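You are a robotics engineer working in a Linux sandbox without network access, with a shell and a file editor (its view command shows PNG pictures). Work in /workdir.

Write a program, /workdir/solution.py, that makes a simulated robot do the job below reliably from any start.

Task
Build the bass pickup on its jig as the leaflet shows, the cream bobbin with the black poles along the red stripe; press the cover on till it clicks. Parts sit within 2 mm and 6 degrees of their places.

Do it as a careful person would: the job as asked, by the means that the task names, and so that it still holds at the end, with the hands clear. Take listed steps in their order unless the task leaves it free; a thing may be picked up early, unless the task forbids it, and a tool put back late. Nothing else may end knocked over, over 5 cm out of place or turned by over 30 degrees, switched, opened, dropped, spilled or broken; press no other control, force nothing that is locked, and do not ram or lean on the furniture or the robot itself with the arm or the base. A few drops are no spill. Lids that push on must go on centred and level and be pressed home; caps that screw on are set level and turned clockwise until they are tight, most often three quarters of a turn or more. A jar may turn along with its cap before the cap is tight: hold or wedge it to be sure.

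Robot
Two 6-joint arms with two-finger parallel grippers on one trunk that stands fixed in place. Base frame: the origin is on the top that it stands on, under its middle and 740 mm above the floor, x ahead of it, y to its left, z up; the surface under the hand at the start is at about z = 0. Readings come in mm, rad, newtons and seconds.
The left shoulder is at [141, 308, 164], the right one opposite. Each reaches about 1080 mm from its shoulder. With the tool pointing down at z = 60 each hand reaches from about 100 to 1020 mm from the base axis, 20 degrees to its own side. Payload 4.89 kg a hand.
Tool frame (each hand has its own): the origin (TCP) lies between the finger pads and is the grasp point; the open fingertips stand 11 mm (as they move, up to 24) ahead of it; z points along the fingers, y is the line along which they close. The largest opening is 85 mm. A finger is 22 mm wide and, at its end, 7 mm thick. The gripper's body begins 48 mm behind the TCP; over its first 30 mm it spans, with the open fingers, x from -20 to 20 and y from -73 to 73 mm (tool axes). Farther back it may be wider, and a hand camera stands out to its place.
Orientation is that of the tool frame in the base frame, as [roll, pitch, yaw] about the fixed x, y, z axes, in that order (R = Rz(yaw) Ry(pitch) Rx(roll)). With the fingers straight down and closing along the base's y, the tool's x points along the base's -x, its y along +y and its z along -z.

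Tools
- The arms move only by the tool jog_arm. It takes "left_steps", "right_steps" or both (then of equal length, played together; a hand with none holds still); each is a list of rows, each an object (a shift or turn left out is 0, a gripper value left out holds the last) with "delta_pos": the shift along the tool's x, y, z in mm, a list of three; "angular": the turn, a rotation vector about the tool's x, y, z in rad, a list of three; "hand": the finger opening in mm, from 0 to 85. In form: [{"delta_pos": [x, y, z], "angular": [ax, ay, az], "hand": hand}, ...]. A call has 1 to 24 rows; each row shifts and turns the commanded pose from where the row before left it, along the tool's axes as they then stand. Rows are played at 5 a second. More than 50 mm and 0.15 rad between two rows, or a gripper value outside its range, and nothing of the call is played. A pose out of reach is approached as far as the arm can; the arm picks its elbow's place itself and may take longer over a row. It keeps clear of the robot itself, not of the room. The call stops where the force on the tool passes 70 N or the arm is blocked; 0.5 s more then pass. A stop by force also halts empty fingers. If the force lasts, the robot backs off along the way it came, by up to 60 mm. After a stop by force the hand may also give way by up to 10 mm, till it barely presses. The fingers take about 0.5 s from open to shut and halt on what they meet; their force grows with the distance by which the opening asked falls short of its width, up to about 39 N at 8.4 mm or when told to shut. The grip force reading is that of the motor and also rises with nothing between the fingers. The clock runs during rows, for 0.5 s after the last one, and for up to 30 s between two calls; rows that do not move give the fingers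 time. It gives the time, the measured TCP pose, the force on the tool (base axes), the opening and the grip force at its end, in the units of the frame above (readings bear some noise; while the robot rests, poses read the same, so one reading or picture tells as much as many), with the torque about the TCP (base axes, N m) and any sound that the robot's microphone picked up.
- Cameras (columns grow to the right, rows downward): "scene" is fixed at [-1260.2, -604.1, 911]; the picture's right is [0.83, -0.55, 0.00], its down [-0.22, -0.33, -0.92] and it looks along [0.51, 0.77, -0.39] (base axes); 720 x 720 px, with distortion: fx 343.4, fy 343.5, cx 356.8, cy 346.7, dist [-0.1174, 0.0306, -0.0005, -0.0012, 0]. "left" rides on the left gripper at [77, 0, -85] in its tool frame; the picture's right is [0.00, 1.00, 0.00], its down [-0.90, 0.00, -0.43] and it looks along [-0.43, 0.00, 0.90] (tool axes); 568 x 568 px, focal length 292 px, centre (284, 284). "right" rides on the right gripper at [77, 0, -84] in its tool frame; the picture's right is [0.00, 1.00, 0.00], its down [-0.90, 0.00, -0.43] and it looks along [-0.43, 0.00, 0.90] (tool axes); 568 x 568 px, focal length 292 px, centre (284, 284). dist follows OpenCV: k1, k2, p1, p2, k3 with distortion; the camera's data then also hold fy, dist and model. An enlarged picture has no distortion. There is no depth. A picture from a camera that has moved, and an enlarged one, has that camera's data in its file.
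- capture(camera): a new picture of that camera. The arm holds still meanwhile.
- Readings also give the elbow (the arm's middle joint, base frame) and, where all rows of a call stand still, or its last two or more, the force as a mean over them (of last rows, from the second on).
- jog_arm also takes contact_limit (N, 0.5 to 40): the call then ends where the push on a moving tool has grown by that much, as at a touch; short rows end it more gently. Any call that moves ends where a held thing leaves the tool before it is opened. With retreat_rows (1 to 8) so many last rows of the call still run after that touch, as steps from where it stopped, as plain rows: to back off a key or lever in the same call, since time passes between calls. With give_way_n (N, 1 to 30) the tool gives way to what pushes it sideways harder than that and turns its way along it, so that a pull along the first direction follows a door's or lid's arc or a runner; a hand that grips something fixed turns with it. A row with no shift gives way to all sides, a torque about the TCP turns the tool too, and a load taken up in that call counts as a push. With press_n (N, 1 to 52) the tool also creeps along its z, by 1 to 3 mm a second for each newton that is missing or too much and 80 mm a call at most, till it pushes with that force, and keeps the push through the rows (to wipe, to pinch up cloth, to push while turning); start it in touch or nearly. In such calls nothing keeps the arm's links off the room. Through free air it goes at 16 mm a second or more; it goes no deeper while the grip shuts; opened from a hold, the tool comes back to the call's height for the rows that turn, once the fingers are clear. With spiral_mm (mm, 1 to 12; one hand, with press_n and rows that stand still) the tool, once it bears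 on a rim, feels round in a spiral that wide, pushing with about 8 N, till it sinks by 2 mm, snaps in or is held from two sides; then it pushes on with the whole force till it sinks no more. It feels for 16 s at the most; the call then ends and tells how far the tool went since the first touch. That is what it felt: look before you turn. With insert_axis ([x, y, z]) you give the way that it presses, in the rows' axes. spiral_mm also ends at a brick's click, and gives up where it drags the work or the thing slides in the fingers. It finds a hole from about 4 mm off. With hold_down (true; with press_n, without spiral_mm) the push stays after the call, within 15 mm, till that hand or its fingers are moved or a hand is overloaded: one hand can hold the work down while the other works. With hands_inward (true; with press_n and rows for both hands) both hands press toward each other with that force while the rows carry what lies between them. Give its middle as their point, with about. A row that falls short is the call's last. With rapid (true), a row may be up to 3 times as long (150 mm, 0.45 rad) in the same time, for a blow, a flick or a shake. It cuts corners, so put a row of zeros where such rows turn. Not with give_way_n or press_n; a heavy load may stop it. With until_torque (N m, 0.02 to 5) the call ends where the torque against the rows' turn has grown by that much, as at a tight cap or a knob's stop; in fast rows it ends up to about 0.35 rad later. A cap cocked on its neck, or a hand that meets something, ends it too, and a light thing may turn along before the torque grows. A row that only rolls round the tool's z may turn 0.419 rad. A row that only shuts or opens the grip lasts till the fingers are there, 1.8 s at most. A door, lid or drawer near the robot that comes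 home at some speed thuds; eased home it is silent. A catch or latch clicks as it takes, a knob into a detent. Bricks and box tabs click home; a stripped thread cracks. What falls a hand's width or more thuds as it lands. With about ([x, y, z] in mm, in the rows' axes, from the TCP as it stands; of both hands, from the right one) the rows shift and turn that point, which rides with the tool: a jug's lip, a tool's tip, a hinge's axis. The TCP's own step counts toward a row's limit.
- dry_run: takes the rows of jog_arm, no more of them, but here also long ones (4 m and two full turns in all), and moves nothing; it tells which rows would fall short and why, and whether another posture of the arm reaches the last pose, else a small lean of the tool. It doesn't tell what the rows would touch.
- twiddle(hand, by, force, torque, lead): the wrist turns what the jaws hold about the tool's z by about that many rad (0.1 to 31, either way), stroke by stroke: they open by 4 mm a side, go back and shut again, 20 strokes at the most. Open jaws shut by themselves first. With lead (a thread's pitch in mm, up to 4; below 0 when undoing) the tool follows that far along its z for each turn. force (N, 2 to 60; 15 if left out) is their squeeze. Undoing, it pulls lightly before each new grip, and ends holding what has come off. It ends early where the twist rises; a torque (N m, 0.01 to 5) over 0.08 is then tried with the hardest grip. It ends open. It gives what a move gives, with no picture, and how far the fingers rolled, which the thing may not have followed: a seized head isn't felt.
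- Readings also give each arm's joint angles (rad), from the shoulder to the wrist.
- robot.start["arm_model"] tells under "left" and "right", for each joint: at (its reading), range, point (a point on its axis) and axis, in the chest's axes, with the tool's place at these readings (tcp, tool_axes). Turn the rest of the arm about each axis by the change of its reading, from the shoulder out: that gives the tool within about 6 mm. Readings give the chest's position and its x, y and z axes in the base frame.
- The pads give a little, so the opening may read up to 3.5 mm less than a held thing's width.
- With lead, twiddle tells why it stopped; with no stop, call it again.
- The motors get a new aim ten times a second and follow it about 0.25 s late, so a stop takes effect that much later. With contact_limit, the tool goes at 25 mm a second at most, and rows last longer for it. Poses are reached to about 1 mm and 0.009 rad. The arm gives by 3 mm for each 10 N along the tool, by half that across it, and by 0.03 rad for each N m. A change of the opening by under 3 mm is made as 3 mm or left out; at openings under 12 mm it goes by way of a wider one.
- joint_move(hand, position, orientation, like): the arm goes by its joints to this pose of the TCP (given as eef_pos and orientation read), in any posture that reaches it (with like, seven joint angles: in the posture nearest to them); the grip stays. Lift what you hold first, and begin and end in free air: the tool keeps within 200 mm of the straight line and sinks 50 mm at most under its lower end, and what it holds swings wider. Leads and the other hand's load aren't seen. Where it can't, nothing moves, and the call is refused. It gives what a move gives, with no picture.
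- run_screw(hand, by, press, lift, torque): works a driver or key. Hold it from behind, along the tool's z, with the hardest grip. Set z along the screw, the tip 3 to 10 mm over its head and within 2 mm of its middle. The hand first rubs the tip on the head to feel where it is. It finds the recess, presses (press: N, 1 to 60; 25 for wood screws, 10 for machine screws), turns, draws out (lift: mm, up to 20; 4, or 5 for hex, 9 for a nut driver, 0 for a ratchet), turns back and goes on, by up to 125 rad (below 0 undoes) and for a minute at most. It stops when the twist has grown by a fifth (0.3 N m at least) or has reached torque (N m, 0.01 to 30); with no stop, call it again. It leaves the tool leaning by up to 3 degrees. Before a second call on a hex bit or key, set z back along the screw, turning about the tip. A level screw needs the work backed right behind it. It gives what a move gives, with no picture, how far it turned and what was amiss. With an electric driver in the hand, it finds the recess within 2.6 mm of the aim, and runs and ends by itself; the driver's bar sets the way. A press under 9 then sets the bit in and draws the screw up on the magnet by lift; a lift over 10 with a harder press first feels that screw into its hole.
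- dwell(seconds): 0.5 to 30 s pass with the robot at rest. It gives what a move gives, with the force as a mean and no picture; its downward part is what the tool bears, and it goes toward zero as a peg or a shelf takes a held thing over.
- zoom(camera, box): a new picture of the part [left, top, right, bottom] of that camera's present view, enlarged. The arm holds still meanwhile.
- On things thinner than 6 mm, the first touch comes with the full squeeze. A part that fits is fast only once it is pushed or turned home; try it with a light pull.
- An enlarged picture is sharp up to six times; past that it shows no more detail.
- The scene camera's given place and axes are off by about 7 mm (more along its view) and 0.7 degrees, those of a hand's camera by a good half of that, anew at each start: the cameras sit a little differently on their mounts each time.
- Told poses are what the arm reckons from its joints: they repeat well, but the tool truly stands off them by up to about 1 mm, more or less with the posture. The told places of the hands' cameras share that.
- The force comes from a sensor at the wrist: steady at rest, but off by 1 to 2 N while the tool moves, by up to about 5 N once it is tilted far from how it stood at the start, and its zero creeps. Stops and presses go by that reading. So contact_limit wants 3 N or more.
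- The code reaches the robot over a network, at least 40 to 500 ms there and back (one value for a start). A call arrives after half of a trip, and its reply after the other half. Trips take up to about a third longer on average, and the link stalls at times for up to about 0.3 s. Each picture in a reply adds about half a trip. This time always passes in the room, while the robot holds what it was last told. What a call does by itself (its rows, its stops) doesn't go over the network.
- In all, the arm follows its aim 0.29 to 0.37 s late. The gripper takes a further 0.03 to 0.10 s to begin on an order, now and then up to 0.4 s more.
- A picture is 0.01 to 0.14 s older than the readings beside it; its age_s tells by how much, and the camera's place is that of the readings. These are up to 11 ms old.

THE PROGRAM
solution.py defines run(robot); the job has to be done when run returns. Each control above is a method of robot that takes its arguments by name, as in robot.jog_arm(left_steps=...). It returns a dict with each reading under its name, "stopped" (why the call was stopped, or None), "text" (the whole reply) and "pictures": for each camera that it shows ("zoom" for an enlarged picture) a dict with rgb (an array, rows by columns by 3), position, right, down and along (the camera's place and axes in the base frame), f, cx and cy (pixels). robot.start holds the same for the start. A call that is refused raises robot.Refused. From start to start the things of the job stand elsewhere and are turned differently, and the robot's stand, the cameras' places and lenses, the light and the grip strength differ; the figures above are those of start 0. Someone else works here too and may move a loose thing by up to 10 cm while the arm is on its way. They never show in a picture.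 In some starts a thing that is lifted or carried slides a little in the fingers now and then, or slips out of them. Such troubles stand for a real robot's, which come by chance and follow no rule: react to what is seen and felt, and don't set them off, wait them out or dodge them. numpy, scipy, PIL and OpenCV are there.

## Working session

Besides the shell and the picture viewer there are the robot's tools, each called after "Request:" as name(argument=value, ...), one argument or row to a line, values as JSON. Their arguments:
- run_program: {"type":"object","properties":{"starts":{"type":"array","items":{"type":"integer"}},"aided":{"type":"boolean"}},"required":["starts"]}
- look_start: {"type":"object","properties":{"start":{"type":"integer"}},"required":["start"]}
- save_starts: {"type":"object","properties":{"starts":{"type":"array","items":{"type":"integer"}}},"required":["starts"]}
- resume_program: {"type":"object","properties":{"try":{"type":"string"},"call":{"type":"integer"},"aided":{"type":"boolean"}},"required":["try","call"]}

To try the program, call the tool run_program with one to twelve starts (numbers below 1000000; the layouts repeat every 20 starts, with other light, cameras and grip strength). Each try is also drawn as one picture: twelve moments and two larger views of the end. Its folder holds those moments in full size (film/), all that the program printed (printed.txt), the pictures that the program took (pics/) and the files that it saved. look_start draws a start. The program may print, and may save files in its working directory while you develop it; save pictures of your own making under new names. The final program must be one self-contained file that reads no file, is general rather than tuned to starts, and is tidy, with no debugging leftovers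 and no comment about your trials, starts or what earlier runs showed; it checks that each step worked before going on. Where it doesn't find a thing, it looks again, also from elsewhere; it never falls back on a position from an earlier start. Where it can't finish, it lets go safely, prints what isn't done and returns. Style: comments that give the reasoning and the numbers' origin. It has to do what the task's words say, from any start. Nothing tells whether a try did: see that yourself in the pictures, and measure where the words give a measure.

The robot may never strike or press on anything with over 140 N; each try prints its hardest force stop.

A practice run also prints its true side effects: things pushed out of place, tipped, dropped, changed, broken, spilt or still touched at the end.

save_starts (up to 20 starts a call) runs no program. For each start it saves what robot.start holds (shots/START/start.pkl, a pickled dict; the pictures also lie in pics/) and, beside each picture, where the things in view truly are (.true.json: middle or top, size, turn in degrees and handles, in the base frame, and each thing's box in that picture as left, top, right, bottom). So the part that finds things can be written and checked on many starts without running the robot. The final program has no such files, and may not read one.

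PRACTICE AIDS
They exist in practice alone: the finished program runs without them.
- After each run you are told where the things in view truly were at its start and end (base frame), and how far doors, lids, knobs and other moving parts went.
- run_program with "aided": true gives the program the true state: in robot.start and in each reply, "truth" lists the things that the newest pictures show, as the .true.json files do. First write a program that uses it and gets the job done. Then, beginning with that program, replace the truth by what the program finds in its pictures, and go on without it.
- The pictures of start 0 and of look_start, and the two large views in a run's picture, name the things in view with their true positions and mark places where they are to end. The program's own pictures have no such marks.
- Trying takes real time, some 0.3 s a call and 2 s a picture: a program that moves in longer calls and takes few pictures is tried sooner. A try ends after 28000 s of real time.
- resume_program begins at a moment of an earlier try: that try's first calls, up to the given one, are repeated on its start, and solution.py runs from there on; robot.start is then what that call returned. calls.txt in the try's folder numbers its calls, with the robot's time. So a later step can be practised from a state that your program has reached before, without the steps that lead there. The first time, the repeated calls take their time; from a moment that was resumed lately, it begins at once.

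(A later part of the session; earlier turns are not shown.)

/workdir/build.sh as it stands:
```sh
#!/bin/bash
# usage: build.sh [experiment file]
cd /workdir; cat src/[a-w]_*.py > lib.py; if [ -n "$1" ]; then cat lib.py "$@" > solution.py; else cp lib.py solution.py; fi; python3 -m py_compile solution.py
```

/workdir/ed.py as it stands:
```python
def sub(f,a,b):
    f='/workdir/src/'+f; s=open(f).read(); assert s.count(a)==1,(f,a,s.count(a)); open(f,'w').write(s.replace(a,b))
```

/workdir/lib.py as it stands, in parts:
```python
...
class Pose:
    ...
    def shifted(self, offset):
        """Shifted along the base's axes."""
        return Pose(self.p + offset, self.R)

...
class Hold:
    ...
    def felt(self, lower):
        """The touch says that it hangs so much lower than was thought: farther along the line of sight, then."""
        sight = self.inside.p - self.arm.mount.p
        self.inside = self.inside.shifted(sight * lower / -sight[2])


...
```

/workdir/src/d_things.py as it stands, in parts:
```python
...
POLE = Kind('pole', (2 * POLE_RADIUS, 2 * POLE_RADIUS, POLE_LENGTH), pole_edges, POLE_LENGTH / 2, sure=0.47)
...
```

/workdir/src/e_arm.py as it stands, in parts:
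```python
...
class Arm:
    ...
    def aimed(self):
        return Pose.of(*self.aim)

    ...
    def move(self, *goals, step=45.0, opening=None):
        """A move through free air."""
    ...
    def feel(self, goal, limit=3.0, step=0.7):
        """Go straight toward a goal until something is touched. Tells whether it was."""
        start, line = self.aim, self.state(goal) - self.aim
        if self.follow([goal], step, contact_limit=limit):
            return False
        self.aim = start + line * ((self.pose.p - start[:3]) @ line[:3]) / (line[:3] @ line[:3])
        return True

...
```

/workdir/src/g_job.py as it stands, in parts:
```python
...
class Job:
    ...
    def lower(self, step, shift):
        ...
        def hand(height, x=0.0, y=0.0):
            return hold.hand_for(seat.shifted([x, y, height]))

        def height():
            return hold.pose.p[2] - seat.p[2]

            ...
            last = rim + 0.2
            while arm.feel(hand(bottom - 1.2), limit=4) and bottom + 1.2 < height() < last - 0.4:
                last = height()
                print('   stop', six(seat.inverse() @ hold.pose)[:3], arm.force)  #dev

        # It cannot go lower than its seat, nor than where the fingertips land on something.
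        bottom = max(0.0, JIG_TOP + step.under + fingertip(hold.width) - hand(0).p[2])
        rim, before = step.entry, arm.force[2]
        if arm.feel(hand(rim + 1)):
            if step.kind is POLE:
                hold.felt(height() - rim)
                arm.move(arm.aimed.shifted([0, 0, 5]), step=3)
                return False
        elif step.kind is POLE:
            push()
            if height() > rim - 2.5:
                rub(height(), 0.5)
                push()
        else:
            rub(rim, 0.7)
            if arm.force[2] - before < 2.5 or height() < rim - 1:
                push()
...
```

```bash
cd /workdir && cat src/d_finding.py src/d_things.py x_dev.py show.sh trouble.sh
```

```text
# ---------------------------------------------------------- finding things

def in_red(view):
    """The view with redness for its tone: about 0.9 on the stripe, and 0.2 or less on wood, brass and steel."""
    red, green, blue = np.moveaxis(view.tone, -1, 0)
    other = copy.copy(view)
    other.tone = np.dstack([red - green - np.maximum(green - blue, 0)] * 3)
    return other


def find_jig(view):
    """The jig's pose from its stripe, or None."""
    red = in_red(view).tone[..., 0]
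    level = JIG_TOP + STRIPE_Z
    count, labels = cv2.connectedComponents((red > max(0.25, 0.5 * np.percentile(red, 99.9))).astype(np.uint8))
    for label in np.argsort(-np.bincount(labels.ravel(), minlength=count))[1:6]:
        patch = view.on_plane(np.argwhere(labels == label)[:, ::-1], level)[:, :2]
        corners = cv2.boxPoints(cv2.minAreaRect(patch.astype(np.float32)))
        short, long = sorted(np.diff(corners[:3], axis=0), key=np.linalg.norm)
        if abs(np.linalg.norm(long) / STRIPE[0] - 1) > 0.15 or not 3 < np.linalg.norm(short) < 12:
            continue
        # The stripe looks the same both ways round; the jig's outline tells which is right.
        outline = rectangle(0, 0, 0, *JIG)
        ways = [Pose.of(*corners.mean(axis=0), JIG_TOP, math.atan2(long[1], long[0]) + turn)
                @ Pose.of(y=-STRIPE_Y) for turn in (0, math.pi)]
        return max(ways, key=lambda way: matches(view, outline, way, 4, cell=2.0)[0][0])
    return None


def calibrate(views):
    """The correction to the camera's told pose (in its own axes) with which all
    views agree on the stripe, and the jig's pose. None if they do not agree."""
    traced, jig = [], None
    for view in views:
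        rough = find_jig(view)
        if rough is None:
            continue
        red, jig = in_red(view), jig or rough
        rough = rough if rough.R[0] @ jig.R[0] > 0 else rough @ Pose.of(y=2 * STRIPE_Y, yaw=math.pi)
        # Each view is traced by itself first, as they still differ by up to 15 mm.
        rough = refine([red], STRIPE_EDGES, rough, [5, 5, 10, 0.01, 0.03, 0.05], reach=3.0)
        points, tangents = seen_from(STRIPE_EDGES, rough, None)
        found, across, clear = trace(red, points, tangents, 3.0)
        clear &= view.shows(points)
        traced.append((view, STRIPE_EDGES[clear, :3], found[clear], across[clear]))
    if len(traced) < len(views) - 1:
        return None

    def misfit(trial):
        moved = jig.nudged([trial[6], trial[7], 0, 0, 0, trial[8]])
        errors = []
        for view, points, found, across in traced:
            view.camera = view.told.nudged(trial)
            errors.append(((view.project(moved @ points) - found) * across).sum(axis=1) + trial[9])
        return np.concatenate(errors)

    best = least_squares(misfit, np.zeros(10), loss='soft_l1', f_scale=0.3, x_scale='jac')
    if np.median(np.abs(best.fun)) > 0.6:
        return None
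    return best.x[:6], jig.nudged([best.x[6], best.x[7], 0, 0, 0, best.x[8]])


def pole_top_edges(eye):
    """A standing pole, with little weight on its side: a silver one mirrors the ground there."""
    edges = pole_edges(eye)
    top = edges[:, 2] >= POLE_LENGTH / 2 - POLE_CHAMFER - 1e-6
    return np.vstack([edges[top], edges[~top][::3]])


def lying_silver_edges(eye):
    """A lying pole, with its frame's x downward, whose flanks mirror the ground and vanish in it.
    What shows instead are the two lines where it mirrors the horizon."""
    edges, end = pole_edges(eye), math.copysign(POLE_LENGTH / 2 - POLE_CHAMFER, eye[2])
    lines = []
    for way in (-1, 1):
        angle = (math.atan2(eye[1], eye[0]) % (2 * math.pi) + math.pi + way * math.pi / 2) / 2
        x, y = POLE_RADIUS * math.cos(angle), POLE_RADIUS * math.sin(angle)
        lines.append(segment((x, y, way * -end), (x, y, way * end), 0.7))
    return np.vstack([edges[np.abs(edges[:, 5]) < 0.9], *lines])


def pole_guesses(place, ground):
    """(shape, pose, turns, spread) for a pole that stands, and for a black and a silver one that lie, at a place."""
    lying = (Pose.of(*place[:2], ground + POLE_RADIUS, pitch=math.pi / 2), np.arange(18) * math.pi / 18,
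             [0.05, 1, 1, 0.1, 0.001, 0.001])
    return ((pole_top_edges, Pose.of(*place[:2], ground + POLE_LENGTH / 2), (0.0,), [1, 1, 0.05, 0.001, 0.001, 0.001]),
            (pole_edges, *lying), (lying_silver_edges, *lying))


def pole_candidates(view, bench):
    """(score, place) of all that may be a pole, in a view that is blind to the known things."""
    found, tile = [], 90
    corners = np.array([[i, j, 0] for i in (-1, 0, 1) for j in (-1, 0, 1)]) * tile / 2
    rimless = view.without(bench.rim, 3.0)      # the board's rim looks like a lying pole's sides
    for x in np.arange(-90, 600, tile):
        for y in np.arange(-540, 600, tile):
            middle = np.array([x, y, 0.0])
            # Beyond 50 degrees from the plumb line the picture gets too coarse.
            near = np.linalg.norm((middle - view.camera.p)[:2]) < 1.2 * view.camera.p[2]
            if near and view.shows(middle + corners).any():
                for shape, pose, turns, _ in pole_guesses(middle, min(bench.ground(middle), BOARD_TOP)):
                    found += matches(rimless if pose.tilt else view, shape, pose, tile / 2, turns[::2], count=4)
    return [(score, pose.p) for score, pose in found if score > 0.3]


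def find_pole(view, bench, place, radius, sight=None):
    """The best (score, pose) of a pole, standing or lying, near a place in an enlarged view.
    sight is the line (eye, direction) along which it was seen from elsewhere."""
    def best_on(level, around, reach):
        # Its shadow and its chamfer give good matches 1 or 2 mm beside the right one; sharpness decides.
        found = []
        for shape, guess, turns, spread in pole_guesses(view.on_plane(view.project(around), level + 7), level):
            for score, pose in matches(view, shape, guess, reach, turns, cell=0.5, count=5, apart=0.9):
                pose = refine([view], shape, pose, spread, reach=0.6)
                found.append(((score + crispness(view, shape, pose)) / 2, pose))
        return max(found, key=lambda entry: entry[0])

    first = min(bench.LEVELS, key=lambda level: abs(level + 7 - place[2]))
    score, pose = best_on(first, place, radius)

    # One picture only gives a line of sight. The pole is where that line meets ground of
    # the right height; near an edge two levels may do, and the other line of sight decides.
    def doubt(level):
        spot = view.on_plane(view.project(pose.p), pose.p[2] - first + level)
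        aside = np.linalg.norm(np.cross(spot - sight[0], sight[1])) if sight else 0.0
        grounded = [bench.ground(spot + step) == level for step in arc(0, 0, 0, 2, 4)[:, :3]]
        return 20 * (not any(grounded)) + min(aside, 10) + abs(level - first) / 9

    level = min(bench.LEVELS, key=doubt)
    return (score, pose) if level == first else best_on(level, pose.p, 5.0)


def side_shade(view, pose):
    """How bright a pole's side is against the ground. Silver mirrors it at 0.7 or more, black steel
    at under 0.55; the top does not tell, as a black one glares grey. None if the side is not in sight."""
    eye = pose.inverse() @ view.camera.p
    if math.hypot(eye[0], eye[1]) < 0.25 * abs(eye[2]):
        return None
    angle, along = np.meshgrid(math.atan2(eye[1], eye[0]) + np.linspace(-0.8, 0.8, 9), np.linspace(-5, 4, 7))
    normals = np.stack([np.cos(angle), np.sin(angle), 0 * angle], axis=-1) @ pose.R.T
    side = pose.p + POLE_RADIUS * normals + np.multiply.outer(along * np.sign(eye[2]), pose.R[:, 2])
    if pose.tilt < 0.8:
        # The very spots that it mirrors: by the board's edge the ground is light on one side and dark on the other.
        rays = side - view.camera.p
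        rays -= 2 * (rays * normals).sum(axis=-1, keepdims=True) * normals
        ground, share = side + rays * (pose.p[2] - POLE_LENGTH / 2 - side[..., 2:]) / rays[..., 2:], 50
    else:
        # A lying one mirrors the lamps along its back, so its darker parts count.
        ground, share = (pose.p + arc(0, 0, -POLE_RADIUS, 16, 32)[:, :3])[None], 25
    if view.shows(side).mean() < 0.5 or view.shows(ground).mean() < 0.4:
        return None
    pole, around = (sample(view.rgb.mean(axis=-1), view.project(points))[view.shows(points)] for points in (side, ground))
    return float(np.percentile(pole, share) / np.median(around))


def copper_end(view, pose):
    """1 or -1: the end of a bobbin at which the winding shows inside the last hole."""
    eye, red = pose.inverse() @ view.camera.p, view.tone[..., 0] - view.tone[..., 1]

    def lining(end):
        x = end * HOLES[-1]
        far = math.atan2(-eye[1], x - eye[0])
        wall = np.array([arc(x, 0, BOBBIN[2] - depth, BOBBIN_HOLE / 2, 7, far - 0.8, 1.6)[:, :3] for depth in (3, 4.5, 6)])
        return np.median(sample(red, view.project(pose @ wall)))

    print('   lining %.2f %.2f' % (lining(1), lining(-1)))  #dev
    return max((1, -1), key=lining)


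def flat_candidates(view, kind):
    """(score, pose) of the likeliest places for a flat part in a wide view."""
    middle = view.on_plane(np.array([0.5, 0.35]) * len(view.open), BOARD_TOP)
    allowed = None
    if kind is BASEPLATE:
        # Its straight edges could be anything's, but brass is yellower than any wood:
        # green over blue is 0.5 or more in tone, the table's and the holders' under 0.46.
        yellow = cv2.blur(view.tone[..., 1] - view.tone[..., 2], (9, 9))
        limit = np.percentile(yellow[view.open > 0], 90) + 0.1

        def allowed(places):
            return sample(yellow, view.project(places)) > limit
    return matches(view, kind.edges, Pose.of(*middle), 1.1 * view.camera.p[2], np.arange(36) * math.pi / 36,
                   cell=2.0, allowed=allowed, count=3)


def find_flat(view, bench, kind, guess, radius, turn):
    """The best (support, pose) of a flat part near a guess, in an enlarged view. It may
    lie on any level from the table to the jig, or aslant across the board's edge."""
    turns = np.arange(-turn, turn + 0.01, 0.035)
    rough = []
    for z in (guess.p[2], *np.arange(0, JIG_TOP + 10, 4.5)):
        start = Pose(view.on_plane(view.project(guess.p), z), guess.R)
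        rough += matches(view, kind.edges, start, radius, turns)
    best = (0.0, guess)
    for _, pose in sorted(rough, key=lambda found: -found[0])[:2]:
        for reach in (3.0, 1.0):
            pose = refine([view], kind.edges, pose, [3, 3, 5, 0.1, 0.1, 0.05], reach)
        best = max(best, (support(view, kind.edges, pose), pose), key=lambda found: found[0])
    # One picture tells height and tilt only roughly, so flat on a known level is preferred.
    score, pose = best
    level = min(bench.LEVELS, key=lambda z: abs(z - pose.p[2]))
    top = view.on_plane(view.project(pose @ [0, 0, kind.size[2]]), level + kind.size[2])
    flat = refine([view], kind.edges, Pose.of(*top[:2], level, pose.yaw), LEVEL, reach=1.5)
    flat_score = support(view, kind.edges, flat)
    return (flat_score, flat) if flat_score > score - 0.12 else best


# ------------------------------------------------------- things and steps

class Kind:
    def __init__(self, name, size, edges, top, sure=0.6):
        self.name, self.size, self.edges = name, size, edges
        self.top = top      # the height of its top in its own frame
        self.sure = sure    # the score that shadows and other things' edges do not reach


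BASEPLATE = Kind('baseplate', TRAY, BASEPLATE_EDGES, TRAY[2])
COIL = Kind('bobbin', BOBBIN, BOBBIN_EDGES, BOBBIN[2])
LID = Kind('cover', COVER, COVER_EDGES, COVER[2])
POLE = Kind('pole', (2 * POLE_RADIUS, 2 * POLE_RADIUS, POLE_LENGTH), pole_edges, POLE_LENGTH / 2, sure=0.47)


class Thing:
    def __init__(self, kind, pose, view):
        self.kind, self.pose = kind, pose
        self.sight = view.camera.p, unit(pose.p - view.camera.p)
        self.shades = []        # from each look: above 0 speaks for a light colour, below for black
        self.failures = 0
        self.note_colour(view)

    @property
    def light(self):
        """Cream or silver rather than black, by the last looks; None if that is not known."""
        return bool(np.median(self.shades[-3:]) > 0) if self.shades else None

    @property
    def lying(self):
        return self.kind is POLE and abs(self.pose.R[2, 2]) < 0.7

    def boxes(self, pose=None):
        pose = pose or self.pose
        half = np.array(self.kind.size) / 2
        if self.kind is POLE:
            return [Box(pose, -half, half)]
        boxes = [Box(pose, half * [-1, -1, 0], half * [1, 1, 2])]
        if self.kind is BASEPLATE:
            boxes.append(Box(pose, (-EAR_SPAN / 2, -EAR_WIDTH / 2, 0), (EAR_SPAN / 2, EAR_WIDTH / 2, FLOOR)))
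        return boxes

    def note_colour(self, view):
        if self.kind is POLE:
            shade = side_shade(view, self.pose)
            # On a lying pole, glare and the mirrored hand can go either way; it tells for sure once it stands.
            if shade is not None and not (self.lying and 0.35 < shade < 0.7):
                self.shades.append(math.log(shade / 0.63))
        elif self.kind is COIL:
            between = self.pose @ np.array([[[x, y, BOBBIN[2]] for x in (-19, 0, 19) for y in (-6, 0, 6)]])
            self.shades.append(math.log(np.median(sample(view.rgb.mean(axis=-1), view.project(between))) / 100))


DEPTH = 7.0     # of a grasp: most of a flat part's side, with 2 mm left under the fingertips


class Step:
    """A part of the pickup and its seat.

    hosts   the earlier steps whose parts carry it; none for the jig
    place   its seat in their frame
    entry   how high over its seat it meets the rim that it has to pass
    under   how high over the jig there is something under the fingertips
    depth   how far down from its top the fingers take it
    """

    def __init__(self, name, kind, light, hosts, place, entry, under, depth=DEPTH):
        self.name, self.kind, self.light, self.hosts = name, kind, light, hosts
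        self.place, self.entry, self.under, self.depth = Pose.of(*place), entry, under, depth


POCKET = TRAY[2] - FLOOR
STEPS = [
    Step('baseplate', BASEPLATE, None, (), (0, 0, 0), PIN_HEIGHT, 0),
    Step('cream bobbin', COIL, True, (0,), (0, -ROW, FLOOR), POCKET, TRAY[2]),
    # One finger comes down on the first bobbin, so the second is taken by its very top.
    Step('black bobbin', COIL, False, (0,), (0, ROW, FLOOR), POCKET, FLOOR + BOBBIN[2], depth=3.7),
    *(Step('silver pole', POLE, True, (2,), (x, 0, POLE_LENGTH / 2), BOBBIN[2], FLOOR + POLE_LENGTH) for x in HOLES),
    *(Step('black pole', POLE, False, (1,), (x, 0, POLE_LENGTH / 2), BOBBIN[2], FLOOR + POLE_LENGTH) for x in HOLES),
    Step('cover', LID, None, (1, 2), (0, 0, POCKET), BOBBIN[2] - POCKET, 0),
]


# ---- dev only
import pickle
np.set_printoptions(precision=2, suppress=True, linewidth=170)
LOG = []
class Spy:
    def __init__(s, robot):
        s.r = robot; s.start = robot.start; s.Refused = robot.Refused; s.truth = {}; s.pic = None; s.n = 0; s.last = robot.start
    def __getattr__(s, k):
        f = getattr(s.r, k)
        def g(**kw):
            r = f(**kw); s.n += 1
            if k in ('jog_arm', 'dwell'): s.last = r
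            if k in ('zoom', 'capture'):
                h = kw['camera']; p = dict(r['pictures']['zoom' if k == 'zoom' else h]); t = r.get('truth')
                t = t['things'] if isinstance(t, dict) else t
                p.update(hand=h, eef=s.last.get(h + '_eef_pos'), ori=s.last.get(h + '_orientation'), opening=s.last.get(h + '_opening'), truth=t, tag=TAG[0], call=s.n)
                p['rgb'] = cv2.imencode('.png', np.asarray(p['rgb'], np.uint8))[1]; LOG.append(p); s.things = t; print('      pic', len(LOG) - 1, TAG[0])
            return r
        return g
TAG = ['']
def save(): pickle.dump(LOG, open('log.pkl', 'wb'))
import warnings; warnings.simplefilter("ignore")
def six(p):
    return np.r_[p.p, np.degrees(Rotation.from_matrix(p.R).as_euler('ZYX'))]
def info(job):
    LOG.append(dict(tag='info', cal={a.side: dict(correction=a.correction, jig=(a.jig.p, a.jig.R), mount=(a.mount.p, a.mount.R), bias=a.bias) for a in job.arms if hasattr(a, 'jig')})); save()
def say(r, h):
    print('   ', r['clock'], r[h+'_eef_pos'], r[h+'_force'], r[h+'_opening'], r['stopped'], [l for l in r['text'].split('\n') if not any(l.startswith(k) for k in ('left', 'right', 'clock', 'chest', 'head pan', 'stopped'))])
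def tr(robot, *names):
    for t in robot.things or []:
        if any(n in t['name'] for n in names): print('    truth', t['name'], t['centre'], t['yaw'], t['tilt'], t['foot_top_z'])

import builtins
_OUT = []
def print(*a, **k):
    line = ' '.join(str(x) for x in a); _OUT.append(line)
    open('dev.txt', 'a').write(line + '\n')
    if not line.startswith((' ', 'scan', 'grasp', 'STEP', 'aside', 'no way')): builtins.print(line)
#!/bin/bash
# usage: show.sh run [pattern]
grep -v "  move\|  pic \|held \|built \|  jig\|touch\|proud\|lowered\|rubbed\|at grasp\|lining\|again \(p\|b\|c\)\|^scan\|^   pole\|^   cover\|^   bobbin\|^   baseplate" /workdir/runs/$1/dev.txt | cut -c1-150
#!/bin/bash
for d in "$@"; do echo "== $d"; awk '/ pic /{p=$2;next} /^STEP/{st=$2} /^ +move/ && !/stopped/{next} {h2=h1;h1=h0;h0=$0} /trying again|^Stopped/{print "  ["st" p"p"] " h2; print "        " h1; print "        " h0} /rub |True$|no way|proud (-?[1-9])/{print "  ["st" p"p"] "$0}' runs/$d/dev.txt | cut -c1-150; done
```

```bash
cd /workdir && python3 - <<'E'
from ed import sub
sub('g_job.py', """                hold.felt(height() - rim)
                arm.move(arm.aimed.shifted([0, 0, 5]), step=3)
                return False
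""", """                hold.felt(height() - rim)
""")
sub('g_job.py', """        if arm.feel(hand(rim + 1)):
            if step.kind is POLE:""", """        if arm.feel(hand(rim + 1)):     # a touch sooner than expected
            if step.kind is POLE:""")
E
sed -i 's/True\$/BLOCKED/' trouble.sh; ./build.sh x_dev.py; ls runs | tail -5
```

```text
020_start41
020_start42
020_start44
020_start50
020_start51
```

Request:
run_program(
  starts=[45,47,48,49,53,54],
  aided=true,
)

```text
start 45: the program ran to its end; ended at 743 s after 435 calls; force stops 0; side effects: none; picture: runs/021_start45/film.png
truly, at the start (base frame, mm): brass baseplate middle [410.0, 225.0, 22.0], turned -90.0 degrees; cream wound bobbin middle [398.0, 85.0, 16.0], turned 92.0 degrees; black pole piece middle [341.0, 208.0, 18.0], turned 136.0 degrees; black wound bobbin middle [460.0, 31.0, 16.0], turned 112.0 degrees; silver pole piece middle [334.0, -158.0, 18.0], turned -18.0 degrees; pickup cover middle [444.0, -90.0, 14.0], turned -176.0 degrees; leaflet middle [614.0, -28.0, 133.0], turned -91.0 degrees; drum key middle [829.0, 399.0, 66.0], turned -70.0 degrees; board wiper middle [850.0, 0.0, 75.0], turned -10.0 degrees; drum tension gauge middle [860.0, 260.0, 112.0], turned -90.0 degrees; blue parts board middle [335.0, 70.0, 9.0], turned -90.0 degrees; pickup jig middle [305.0, 70.0, 23.0], turned -90.0 degrees
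truly, at the end (base frame, mm): brass baseplate middle [305.0, 69.0, 34.0], turned -90.0 degrees; cream wound bobbin middle [293.0, 70.0, 39.0], turned -90.0 degrees; black pole piece middle [293.0, 79.0, 41.0], turned -78.0 degrees; black pole piece middle [293.0, 41.0, 41.0], turned 70.0 degrees; black pole piece middle [293.0, 98.0, 41.0], turned 98.0 degrees; black pole piece middle [293.0, 60.0, 41.0], turned 81.0 degrees; black wound bobbin middle [316.0, 70.0, 39.0], turned -90.0 degrees; silver pole piece middle [316.0, 98.0, 41.0], turned 17.0 degrees; silver pole piece middle [317.0, 41.0, 41.0], turned 11.0 degrees; silver pole piece middle [316.0, 79.0, 41.0], turned -167.0 degrees; silver pole piece middle [316.0, 60.0, 41.0], turned -57.0 degrees; pickup cover middle [305.0, 69.0, 43.0], turned 90.0 degrees
this pole has the other colour; trying again
The pickup is built.

start 47: the program ran to its end; ended at 1299 s after 847 calls; force stops 0; side effects: none; picture: runs/021_start47/film.png
truly, at the start (base frame, mm): brass baseplate middle [410.0, 175.0, 22.0], turned -90.0 degrees; cream wound bobbin middle [458.0, -10.0, 16.0], turned 58.0 degrees; black wound bobbin middle [440.0, -108.0, 16.0], turned -87.0 degrees; silver pole piece middle [369.0, 90.0, 18.0], turned -52.0 degrees; pickup cover middle [374.0, -154.0, 14.0], turned -112.0 degrees; drum key middle [829.0, 349.0, 66.0], turned -70.0 degrees; leaflet middle [603.0, 48.0, 133.0], turned -90.0 degrees; drum tension gauge middle [860.0, 210.0, 112.0], turned -90.0 degrees; blue parts board middle [335.0, 20.0, 9.0], turned -90.0 degrees; board wiper middle [850.0, -50.0, 75.0], turned -10.0 degrees; pickup jig middle [305.0, 20.0, 23.0], turned -90.0 degrees
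truly, at the end (base frame, mm): brass baseplate middle [307.0, 19.0, 34.0], turned -90.0 degrees; cream wound bobbin middle [295.0, 19.0, 39.0], turned 90.0 degrees; black pole piece middle [295.0, 29.0, 41.0], turned -11.0 degrees; black pole piece middle [295.0, -9.0, 41.0], turned -78.0 degrees; black pole piece middle [295.0, 10.0, 41.0], turned -146.0 degrees; black pole piece middle [295.0, 48.0, 41.0], turned 102.0 degrees; black wound bobbin middle [319.0, 19.0, 39.0], turned -90.0 degrees; silver pole piece middle [319.0, -9.0, 41.0], turned -34.0 degrees; silver pole piece middle [319.0, 48.0, 41.0], turned -12.0 degrees; silver pole piece middle [319.0, 10.0, 41.0], turned 35.0 degrees; silver pole piece middle [319.0, 29.0, 41.0], turned 82.0 degrees; pickup cover middle [307.0, 19.0, 43.0], turned -90.0 degrees
stopped in row 10 (right hand): the held thing left the tool; the commanded pose is now the measured one; trying again
the baseplate is not in its seat; trying again
the cover is not in its seat; trying again
the cover does not stay put; trying again
the cover is not in its seat; trying again
the cover is not in its seat; trying again
the cover is not in its seat; trying again
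the cover is not in its seat; trying again
the cover is not in its seat; trying again
the cover is not in its seat; trying again
the cover is not in its seat; trying again
Stopped: the cover is not in its seat
Not done: cover

start 48: the program ran to its end; ended at 673 s after 439 calls; force stops 0; side effects: none; picture: runs/021_start48/film.png
truly, at the start (base frame, mm): brass baseplate middle [410.0, 225.0, 22.0], turned -90.0 degrees; cream wound bobbin middle [390.0, 70.0, 16.0], turned -93.0 degrees; black pole piece middle [329.0, 256.0, 18.0], turned 176.0 degrees; black pole piece middle [366.0, 141.0, 18.0], turned 117.0 degrees; black wound bobbin middle [440.0, 70.0, 16.0], turned -87.0 degrees; silver pole piece middle [296.0, 167.0, 18.0], turned -126.0 degrees; silver pole piece middle [335.0, 214.0, 18.0], turned 75.0 degrees; pickup cover middle [447.0, -102.0, 14.0], turned 78.0 degrees; leaflet middle [601.0, 12.0, 133.0], turned -89.0 degrees; blue parts board middle [335.0, 70.0, 9.0], turned -90.0 degrees; pickup jig middle [305.0, 70.0, 23.0], turned -90.0 degrees; drum key middle [829.0, 399.0, 66.0], turned -70.0 degrees
truly, at the end (base frame, mm): brass baseplate middle [306.0, 70.0, 34.0], turned -90.0 degrees; cream wound bobbin middle [294.0, 70.0, 39.0], turned -90.0 degrees; black pole piece middle [294.0, 61.0, 41.0], turned -45.0 degrees; black pole piece middle [294.0, 42.0, 41.0], turned 83.0 degrees; black pole piece middle [294.0, 80.0, 41.0], turned -35.0 degrees; black pole piece middle [294.0, 99.0, 41.0], turned 52.0 degrees; black wound bobbin middle [317.0, 70.0, 39.0], turned -90.0 degrees; silver pole piece middle [317.0, 99.0, 41.0], turned 55.0 degrees; silver pole piece middle [317.0, 61.0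, 41.0], turned -170.0 degrees; silver pole piece middle [317.0, 80.0, 41.0], turned -170.0 degrees; silver pole piece middle [317.0, 42.0, 41.0], turned 10.0 degrees; pickup cover middle [306.0, 70.0, 43.0], turned 90.0 degrees
stopped in row 5 (left hand): the held thing left the tool; the commanded pose is now the measured one; trying again
The pickup is built.

start 49: the program ran to its end; ended at 1331 s after 1104 calls; force stops 0; side effects: none; picture: runs/021_start49/film.png
truly, at the start (base frame, mm): brass baseplate middle [410.0, 225.0, 22.0], turned -90.0 degrees; cream wound bobbin middle [390.0, 70.0, 16.0], turned -93.0 degrees; black pole piece middle [365.0, 197.0, 18.0], turned 160.0 degrees; black pole piece middle [407.0, 326.0, 9.0], turned 19.0 degrees; black wound bobbin middle [446.0, 22.0, 16.0], turned -100.0 degrees; pickup cover middle [440.0, -138.0, 14.0], turned 8.0 degrees; leaflet middle [609.0, 62.0, 133.0], turned -91.0 degrees; board wiper middle [850.0, 0.0, 75.0], turned -10.0 degrees; blue parts board middle [335.0, 70.0, 9.0], turned -90.0 degrees; pickup jig middle [305.0, 70.0, 23.0], turned -90.0 degrees; drum key middle [829.0, 399.0, 66.0], turned -70.0 degrees
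truly, at the end (base frame, mm): brass baseplate middle [305.0, 69.0, 34.0], turned -89.0 degrees; cream wound bobbin middle [303.0, -202.0, 11.0], turned -90.0 degrees; black pole piece middle [365.0, 197.0, 18.0], turned 160.0 degrees; black pole piece middle [234.0, -4.0, 18.0], turned 80.0 degrees; black pole piece middle [407.0, 326.0, 9.0], turned 19.0 degrees; black wound bobbin middle [446.0, 22.0, 16.0], turned -100.0 degrees; silver pole piece middle [205.0, 90.0, 18.0], turned -113.0 degrees; silver pole piece middle [330.0, 269.0, 18.0], turned 174.0 degrees; silver pole piece middle [210.0, 218.0, 18.0], turned 131.0 degrees; silver pole piece middle [323.0, -24.0, 18.0], turned -177.0 degrees; pickup cover middle [440.0, -138.0, 14.0], turned 8.0 degrees
the cream bobbin is not in its seat; trying again
the cream bobbin is not in its seat; trying again
the cream bobbin is not in its seat; trying again
stopped in row 11 (left hand): the held thing left the tool; the commanded pose is now the measured one; trying again
the cream bobbin is not in its seat; trying again
the cream bobbin is not in its seat; trying again
the cream bobbin is not in its seat; trying again
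the cream bobbin is not in its seat; trying again
the cream bobbin will not go in; trying again
Stopped: the cream bobbin will not go in
Not done: cream bobbin, black bobbin, silver pole, silver pole, silver pole, silver pole, black pole, black pole, black pole, black pole, cover

start 53: the program ran to its end; ended at 1330 s after 875 calls; force stops 0; side effects: none; picture: runs/021_start53/film.png
truly, at the start (base frame, mm): brass baseplate middle [310.0, 125.0, 22.0], turned -90.0 degrees; black wound bobbin middle [373.0, -246.0, 16.0], turned -78.0 degrees; board wiper middle [750.0, -100.0, 75.0], turned -10.0 degrees; drum key middle [729.0, 299.0, 66.0], turned -70.0 degrees; drum tension gauge middle [760.0, 160.0, 112.0], turned -90.0 degrees; leaflet middle [513.0, -35.0, 133.0], turned -91.0 degrees
truly, at the end (base frame, mm): brass baseplate middle [205.0, -31.0, 34.0], turned -90.0 degrees; cream wound bobbin middle [193.0, -31.0, 39.0], turned -90.0 degrees; black pole piece middle [193.0, -59.0, 41.0], turned -59.0 degrees; black pole piece middle [193.0, -40.0, 41.0], turned -57.0 degrees; black pole piece middle [193.0, -2.0, 41.0], turned 100.0 degrees; black pole piece middle [193.0, -21.0, 41.0], turned 15.0 degrees; black wound bobbin middle [216.0, -31.0, 39.0], turned -90.0 degrees; silver pole piece middle [216.0, -59.0, 41.0], turned -128.0 degrees; silver pole piece middle [216.0, -40.0, 41.0], turned -76.0 degrees; silver pole piece middle [216.0, -21.0, 41.0], turned -12.0 degrees; silver pole piece middle [216.0, -2.0, 41.0], turned -36.0 degrees; pickup cover middle [205.0, -31.0, 43.0], turned -90.0 degrees
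stopped in row 5 (right hand): the held thing left the tool; the commanded pose is now the measured one; trying again
the pole is no longer where it was; trying again
this pole has the other colour; trying again
The pickup is built.

start 54: the program ran to its end; ended at 4769 s after 3121 calls; force stops 0; side effects: none; picture: runs/021_start54/film.png
truly, at the start (base frame, mm): brass baseplate middle [410.0, 125.0, 22.0], turned -90.0 degrees; cream wound bobbin middle [477.0, 48.0, 16.0], turned 89.0 degrees; black pole piece middle [310.0, 64.0, 18.0], turned -147.0 degrees; black pole piece middle [454.0, 251.0, 9.0], turned 106.0 degrees; black wound bobbin middle [431.0, -29.0, 16.0], turned -87.0 degrees; silver pole piece middle [361.0, -175.0, 18.0], turned -23.0 degrees; silver pole piece middle [452.0, -324.0, 9.0], turned -52.0 degrees; pickup cover middle [434.0, -189.0, 14.0], turned 145.0 degrees; leaflet middle [608.0, -55.0, 133.0], turned -89.0 degrees; drum key middle [829.0, 299.0, 66.0], turned -70.0 degrees; drum tension gauge middle [860.0, 160.0, 112.0], turned -90.0 degrees; blue parts board middle [335.0, -30.0, 9.0], turned -90.0 degrees; pickup jig middle [305.0, -30.0, 23.0], turned -90.0 degrees
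truly, at the end (base frame, mm): brass baseplate middle [395.0, -199.0, 14.0], turned -90.0 degrees; cream wound bobbin middle [383.0, -199.0, 19.0], turned -90.0 degrees; black pole piece middle [383.0, -189.0, 21.0], turned 54.0 degrees; black pole piece middle [383.0, -227.0, 21.0], turned -170.0 degrees; black pole piece middle [383.0, -170.0, 21.0], turned 77.0 degrees; black pole piece middle [383.0, -208.0, 21.0], turned 11.0 degrees; black wound bobbin middle [406.0, -199.0, 19.0], turned -90.0 degrees; silver pole piece middle [406.0, -170.0, 21.0], turned -125.0 degrees; silver pole piece middle [406.0, -227.0, 21.0], turned 41.0 degrees; silver pole piece middle [406.0, -189.0, 21.0], turned 55.0 degrees; silver pole piece middle [406.0, -208.0, 21.0], turned 32.0 degrees; pickup cover middle [395.0, -199.0, 23.0], turned 90.0 degrees
the pole is no longer where it was; trying again
this pole has the other colour; trying again
the cover is not in its seat; trying again
the cover will not go in; trying again
the cover will not go in; trying again
the cover will not go in; trying again
the cover will not go in; trying again
the cover will not go in; trying again
the cover will not go in; trying again
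the cover will not go in; trying again
the cover will not go in; trying again
Stopped: the cover will not go in
Not done: cover
```

```bash
cd /workdir; grep -v "  move\|  pic " runs/021_start47/dev.txt | cut -c1-170 | head -90
```

```text
scan left [365.2   21.01 390.     0.     0.     0.  ] ['cover', 'baseplate', 'bobbin', 'pole']
   cover 0.89 0.95 [ 373.02 -153.13    8.99   68.02    0.02    0.05]
   baseplate 0.58 0.93 [408.92 175.99  17.03  90.02  -0.11   0.05]
   bobbin 0.86 0.89 [456.95  -9.     9.    57.98   0.01  -0.01]
   bobbin 0.74 0.99 [ 438.95 -107.03    8.98   92.75   -0.03    0.02]
scan left [365.2  171.01 260.     0.     0.     0.  ] ['pole']
   pole 0.79 0.91 [375.09 298.88   8.5    0.     0.     0.  ] 0.30025729537010193
   pole 0.69 0.91 [191.66 290.14   8.5   -0.     0.01   0.  ] 0.32646217942237854
   pole 0.54 0.84 [276.85 218.65  17.5    0.    -0.    -0.  ] None
   pole 0.53 0.84 [227.73 155.89  17.5    0.     0.    -0.  ] None
   pole 0.51 0.79 [322.83 -81.18  17.5    0.     0.01   0.  ] 0.8314194083213806
   pole 0.51 0.72 [368.81  90.97  17.5   -0.     0.01   0.  ] 0.9244282841682434
   pole 0.47 0.24 [324.7 -64.1  17.5  -0.    0.    0. ] None
scan left [215.   180.   260.     0.    25.21   0.  ] ['pole']
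   pole 0.44 0.28 [193.9  277.06   8.5    0.    -0.    -0.  ] 0.9818919897079468
scan right [365.06  21.21 390.     0.     0.     0.  ] ['pole']
scan right [ 365.06 -128.79  260.      0.      0.      0.  ] ['pole']
   pole 0.78 0.74 [ 210.51 -186.61   17.5     0.     -0.     -0.  ] 1.3866738080978394
   pole 0.63 0.79 [ 249.69 -276.86    8.5    -0.     -0.     -0.  ] 0.8902197480201721
STEP 0 baseplate 109.1
grasp right [408.94 175.95  40.45  90.02  -0.11   0.05] 0.0
   again baseplate 0.97 [410.03 176.38  17.09  89.97  -0.15  -0.01] by [1.11 0.39 0.06] 
   again baseplate 0.92 [410.11 176.19  17.03  89.93  -0.11  -0.  ] by [ 0.08 -0.19 -0.06] 
   at grasp [-0.36  0.25 -0.28 -0.11 -0.12 -0.09] [ 0.  -0.6  0.5]
stopped in row 10 (right hand): the held thing left the tool; the commanded pose is now the measured one; trying again
STEP 0 baseplate 133.6
   touch -1.4
   jig [305.19  21.42 -90.14] 1.00
   built baseplate 0.22 [-0.17 -0.1   0.08]
   proud -1.4 [0.21532846715328466] []
the baseplate is not in its seat; trying again
STEP 0 baseplate 144.9
scan right [335.19  21.42 190.     0.     0.     0.  ] ['baseplate']
   baseplate 0.46 0.92 [312.85  33.83  34.38  90.61  -4.17   4.55]
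grasp right [314.72  32.16  57.67  90.61  -4.17   4.55] 0.0
   again baseplate 0.93 [313.04  34.05  33.78  90.62  -4.33   4.15] by [ 0.19  0.22 -0.59] 
   again baseplate 0.93 [312.84  34.14  33.43  90.73  -4.54   4.34] by [-0.2   0.09 -0.36] 
   at grasp [ 0.14 -0.64 -0.3   0.18 -0.03  0.29] [ 0.1 -0.1  0.8]
   held 0.82 [ -0.41   0.07 -23.43  -0.22   0.1   -0.4 ] was [ -0.12 -23.43   0.14]
   jig [305.57  21.41 -90.27] 1.00
   held 0.84 [ -0.4    0.17 -23.43  -0.32   0.1   -0.78] was [ -0.41 -23.43   0.1 ]
   jig [305.21  21.44 -90.09] 1.00
   rubbed [0.39 0.33 6.34] [-0.7  0.  -0.6]
   lowered [ 0.26  0.43 -0.06] [ 0.3 -0.2  1.4] bottom 0.0 in
   touch -0.3
   jig [305.11  21.61 -90.11] 1.00
   built baseplate 0.83 [-0.37  0.44  0.05]
   proud -0.3 [0.8321167883211679] []
STEP 1 cream bobbin 197.5
grasp right [456.94  -8.99  39.54  57.98   0.01  -0.01] 0.0
   again bobbin 0.98 [458.12  -8.52   9.03  57.9   -0.01   0.  ] by [1.18 0.48 0.03] 
   again bobbin 0.99 [458.38  -8.67   9.06  57.91  -0.05   0.  ] by [ 0.26 -0.15  0.03] 
   lining 0.21 0.20
   at grasp [ 0.24  0.52  0.37 -0.23  0.05 -0.21] [-0.4 -0.4  0.3]
   held 0.90 [  -0.17    0.08  -31.01 -179.98    0.18   -0.18] was [ -0.15 -31.01   0.16]
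   jig [305.19  21.36 -90.16] 1.00
   built baseplate 0.84 [-0.29  0.59 -0.27]
   held 0.87 [ -0.18   0.07 -30.99 179.96   0.2   -0.14] was [ -0.17 -31.01   0.18]
   jig [305.17  21.26 -90.17] 1.00
   built baseplate 0.90 [-0.34  0.5  -0.06]
   rubbed [-0.33 -0.27  4.98] [-2.1 -0.7  0.8]
   stop [-0.39 -0.34  4.78] [-0.6 -0.3  0.8]
   stop [-0.13 -0.24  4.28] [ 0.  -0.4 -0.3]
   lowered [-0.17 -0.34  0.08] [-0.3  0.3  1.5] bottom 0.0 in
   touch -0.1
   jig [305.29  21.34 -90.15] 1.00
   built bobbin 0.93 [ -0.89 -11.22  -0.29]
   proud -0.1 [0.9307692307692308] []
STEP 2 black bobbin 244.1
grasp right [ 438.97 -107.05   42.83   92.75   -0.03    0.02] 0.0
   again bobbin 1.00 [ 440.22 -106.39    8.98   92.72    0.01    0.  ] by [1.26 0.63 0.  ] 
   again bobbin 0.98 [ 440.19 -106.67    8.98   92.75   -0.01    0.  ] by [-0.03 -0.27  0.  ] 
   lining 0.26 -0.06
   at grasp [ 0.76 -0.1  -0.26  0.16  0.01  0.09] [ 0.3 -0.6  0.4]
   held 0.99 [ -0.4    0.05 -33.58 179.81   0.04   0.28] was [ -0.75 -33.58   0.01]
   jig [305.17  21.47 -90.12] 1.00
   built baseplate 0.97 [-0.41  0.55 -0.21]
   held 0.99 [ -0.37   0.04 -33.58 179.81   0.04   0.34] was [ -0.4  -33.58   0.04]
   jig [305.06  21.46 -90.1 ] 1.00
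   built baseplate 0.97 [-0.37  0.7  -0.34]
   rubbed [-0.01 -0.44  4.8 ] [-2.8 -0.9 -0.2]
   lowered [-0.18 -0.68  3.99] [-0.3 -0.4  2.5] bottom 4.0 in
   touch -0.1
   jig [305.27  21.47 -90.14] 1.00
   built bobbin 0.94 [-0.48 12.14 -0.34]
   proud -0.1 [0.9384615384615385] []
STEP 3 silver pole 285.9
grasp right [368.81  90.97  43.77  45.     0.     0.  ] 0.0
   again pole 0.82 [369.47  91.31  17.5    0.    -0.01   0.01] by [0.66 0.35 0.  ] 1.0223952531814575
   again pole 0.83 [369.54  91.25  17.5    0.     0.01   0.  ] by [ 0.07 -0.06  0.  ] 1.0571578741073608
```

View /workdir/runs/021_start47/film.png

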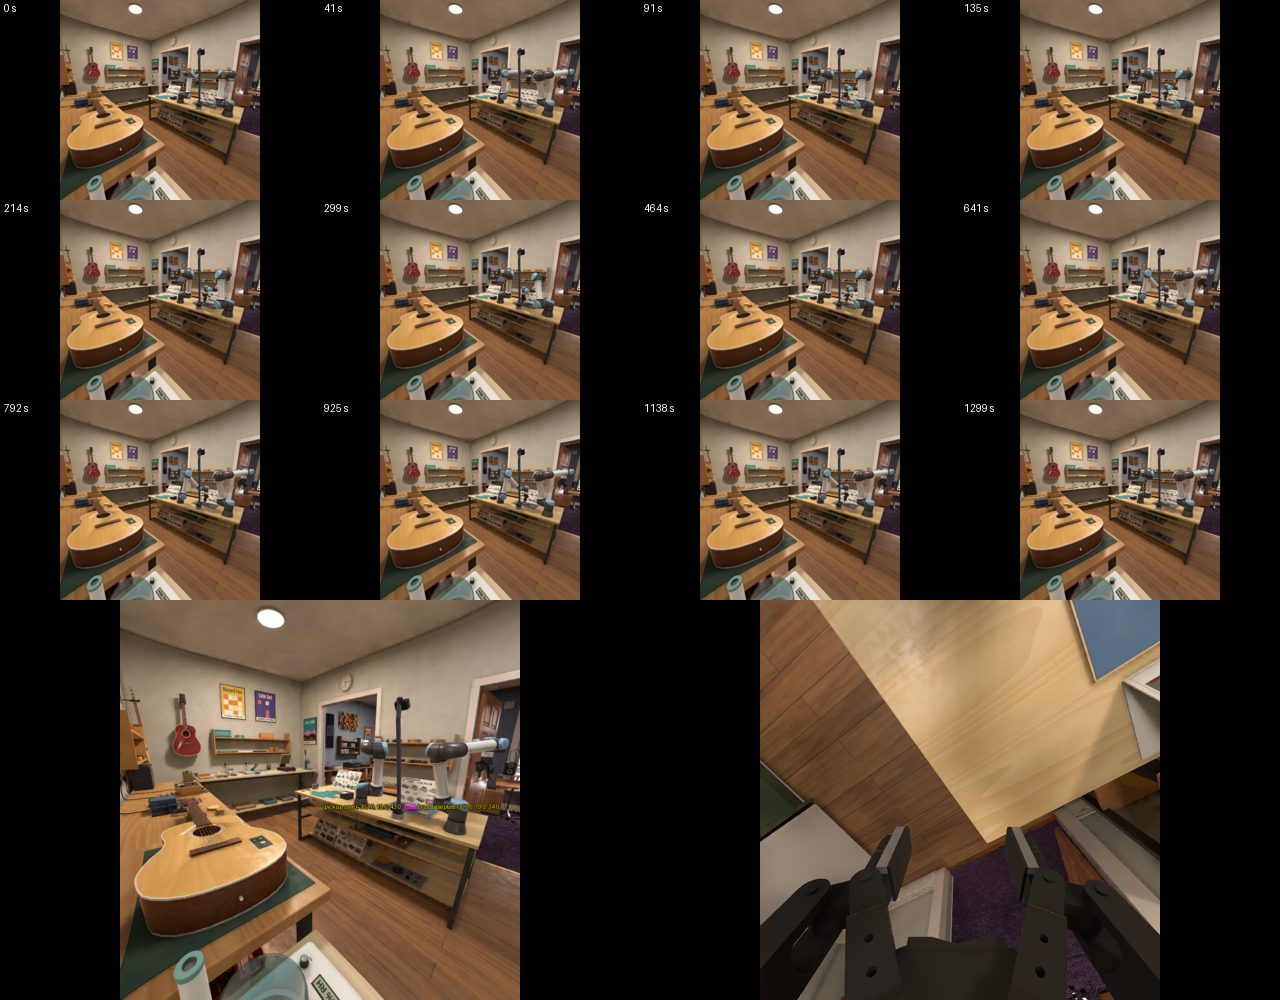

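```bash
cd /workdir && grep -v "  move" runs/021_start47/dev.txt | cut -c1-170 | awk '/^STEP 11/{p=1} p' | head -90
```

```text
STEP 11 cover 698.0
grasp left [ 373.04 -153.13   32.73 -111.98   -0.02   -0.05] 0.0
      pic 113 again
   again cover 0.99 [ 373.64 -153.35    8.91   67.97   -0.15    0.01] by [ 0.63 -0.22 -0.08] 
      pic 114 again
   again cover 0.99 [ 373.64 -153.37    8.94   67.97   -0.15   -0.  ] by [-0.   -0.02  0.03] 
   at grasp [ 0.21  0.12  0.1  -0.07  0.13 -0.09] [0.3 0.5 0.9]
      pic 115 held
   held 0.97 [   0.21   -0.05  -23.83 -179.97    0.11   -0.19] was [ -0.15 -23.83   0.13]
   jig [305.36  20.71 -89.84] 1.00
   built bobbin 0.00 [ -0.67 -11.49  -0.37]
   built bobbin 0.00 [-0.6  12.24 -0.1 ]
      pic 116 held
   held 0.99 [   0.23   -0.04  -23.83 -179.95    0.08   -0.2 ] was [  0.21 -23.83   0.11]
   jig [305.14  20.56 -89.87] 0.98
   built bobbin 0.00 [ -0.67 -11.49  -0.37]
   built bobbin 0.00 [-0.6  12.24 -0.1 ]
   rubbed [-0.04 -0.81  5.94] [0.6 0.5 0.4]
   lowered [-0.21 -0.52  1.14] [0.3 0.5 1.2] bottom 0.0 in
   touch 1.3
   press -3.8 [-4.3  7.3 32.7] 52.0 ['heard: snap']
      pic 117 set
   jig [305.26  20.73 -89.98] 1.00
   built cover 0.99 [-0.08  0.06  0.01]
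   proud -3.8 [0.9893617021276596] ['heard: snap']
the cover is not in its seat; trying again
STEP 11 cover 744.0
scan left [335.32  20.81 190.     0.     0.     0.  ] ['cover']
      pic 118 scan
      pic 119 scan
   cover 0.51 0.97 [305.33  21.12  38.41  90.01  -0.07   0.38]
grasp left [305.49  21.09  62.15 -89.99   0.07  -0.38] 0.0
      pic 120 again
   again cover 0.66 [304.56  24.91  44.21  90.25  -2.45  -0.5 ] by [-0.78  3.8   5.79] 
grasp left [304.35  23.89  67.92 -89.75   2.45   0.5 ] 0.0
      pic 121 again
   again cover 1.00 [305.25  21.28  38.08  90.02  -0.36  -0.31] by [ 0.7  -3.63 -6.12] 
grasp left [305.13  21.13  61.81 -89.98   0.36   0.31] 0.0
      pic 122 again
   again cover 0.64 [304.58  25.11  44.65  90.33  -2.66  -0.56] by [-0.68  3.83  6.57] 
the cover does not stay put; trying again
STEP 11 cover 761.7
grasp left [304.35  24.01  68.36 -89.67   2.66   0.56] 0.0
      pic 123 again
   again cover 0.99 [305.19  21.03  37.93  90.02  -0.38  -0.32] by [ 0.61 -4.09 -6.72] 
grasp left [305.06  20.87  61.67 -89.98   0.38   0.32] 0.0
      pic 124 again
   again cover 0.99 [305.07  21.02  38.06  90.    -0.25  -0.2 ] by [-0.12 -0.    0.13] 
      pic 125 again
   again cover 0.99 [305.43  21.04  38.26  90.05  -0.33  -0.31] by [0.37 0.01 0.2 ] 
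   at grasp [ 0.06  0.05 -0.03 -0.15 -0.05 -0.11] [0.5 1.1 0.8]
      pic 126 held
   held 0.99 [  0.14  -0.11 -23.94 179.98  -0.     0.02] was [ -0.08 -23.91  -0.05]
   jig [305.08  20.59 -89.9 ] 1.00
   built bobbin 0.00 [ -0.67 -11.49  -0.37]
   built bobbin 0.00 [-0.6  12.24 -0.1 ]
      pic 127 held
   held 0.97 [  0.15  -0.12 -23.97 179.98  -0.    -0.05] was [  0.14 -23.94  -0.  ]
   jig [305.44  20.62 -89.86] 0.98
   built bobbin 0.00 [ -0.67 -11.49  -0.37]
   built bobbin 0.00 [-0.6  12.24 -0.1 ]
   rubbed [-0.47  0.06  5.3 ] [-1.9 -1.2 -2.6]
   lowered [-0.22  0.31  0.4 ] [ 0.6  0.1 -1.8] bottom 0.0 in
   touch 0.0
   press -0.4 [-1.3  7.3 34.5] 37.1 []
   press -0.9 [-3.3  9.7 55.7] 39.1 []
      pic 128 set
   jig [305.43  20.58 -90.  ] 1.00
   built cover 0.99 [-0.15 -0.23 -0.14]
   proud -0.9 [0.9946808510638298] []
the cover is not in its seat; trying again
STEP 11 cover 812.3
scan left [335.2   20.74 190.     0.     0.     0.  ] ['cover']
      pic 129 scan
      pic 130 scan
   cover 0.50 0.99 [305.12  21.17  38.26  89.92  -0.13   0.39]
      pic 131 scan
   cover 0.37 0.73 [305.37   2.37  37.31  90.14  -1.47  -0.48]
      pic 132 scan
   cover 0.37 0.76 [305.67  39.94  36.74  89.65   1.3   -1.09]
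scan left [305.2   50.74 190.    90.     0.     0.  ] ['cover']
      pic 133 scan
      pic 134 scan
   cover 0.49 1.00 [305.68  21.19  38.24  89.88   0.08  -0.64]
      pic 135 scan
   cover 0.47 0.54 [306.2   38.91  34.88  88.97   8.21  -1.95]
      pic 136 scan
   cover 0.38 0.68 [305.76   2.22  38.14  89.88  -0.13  -1.39]
scan left [305.2   -9.26 190.   -90.     0.     0.  ] ['cover']
      pic 137 scan
```

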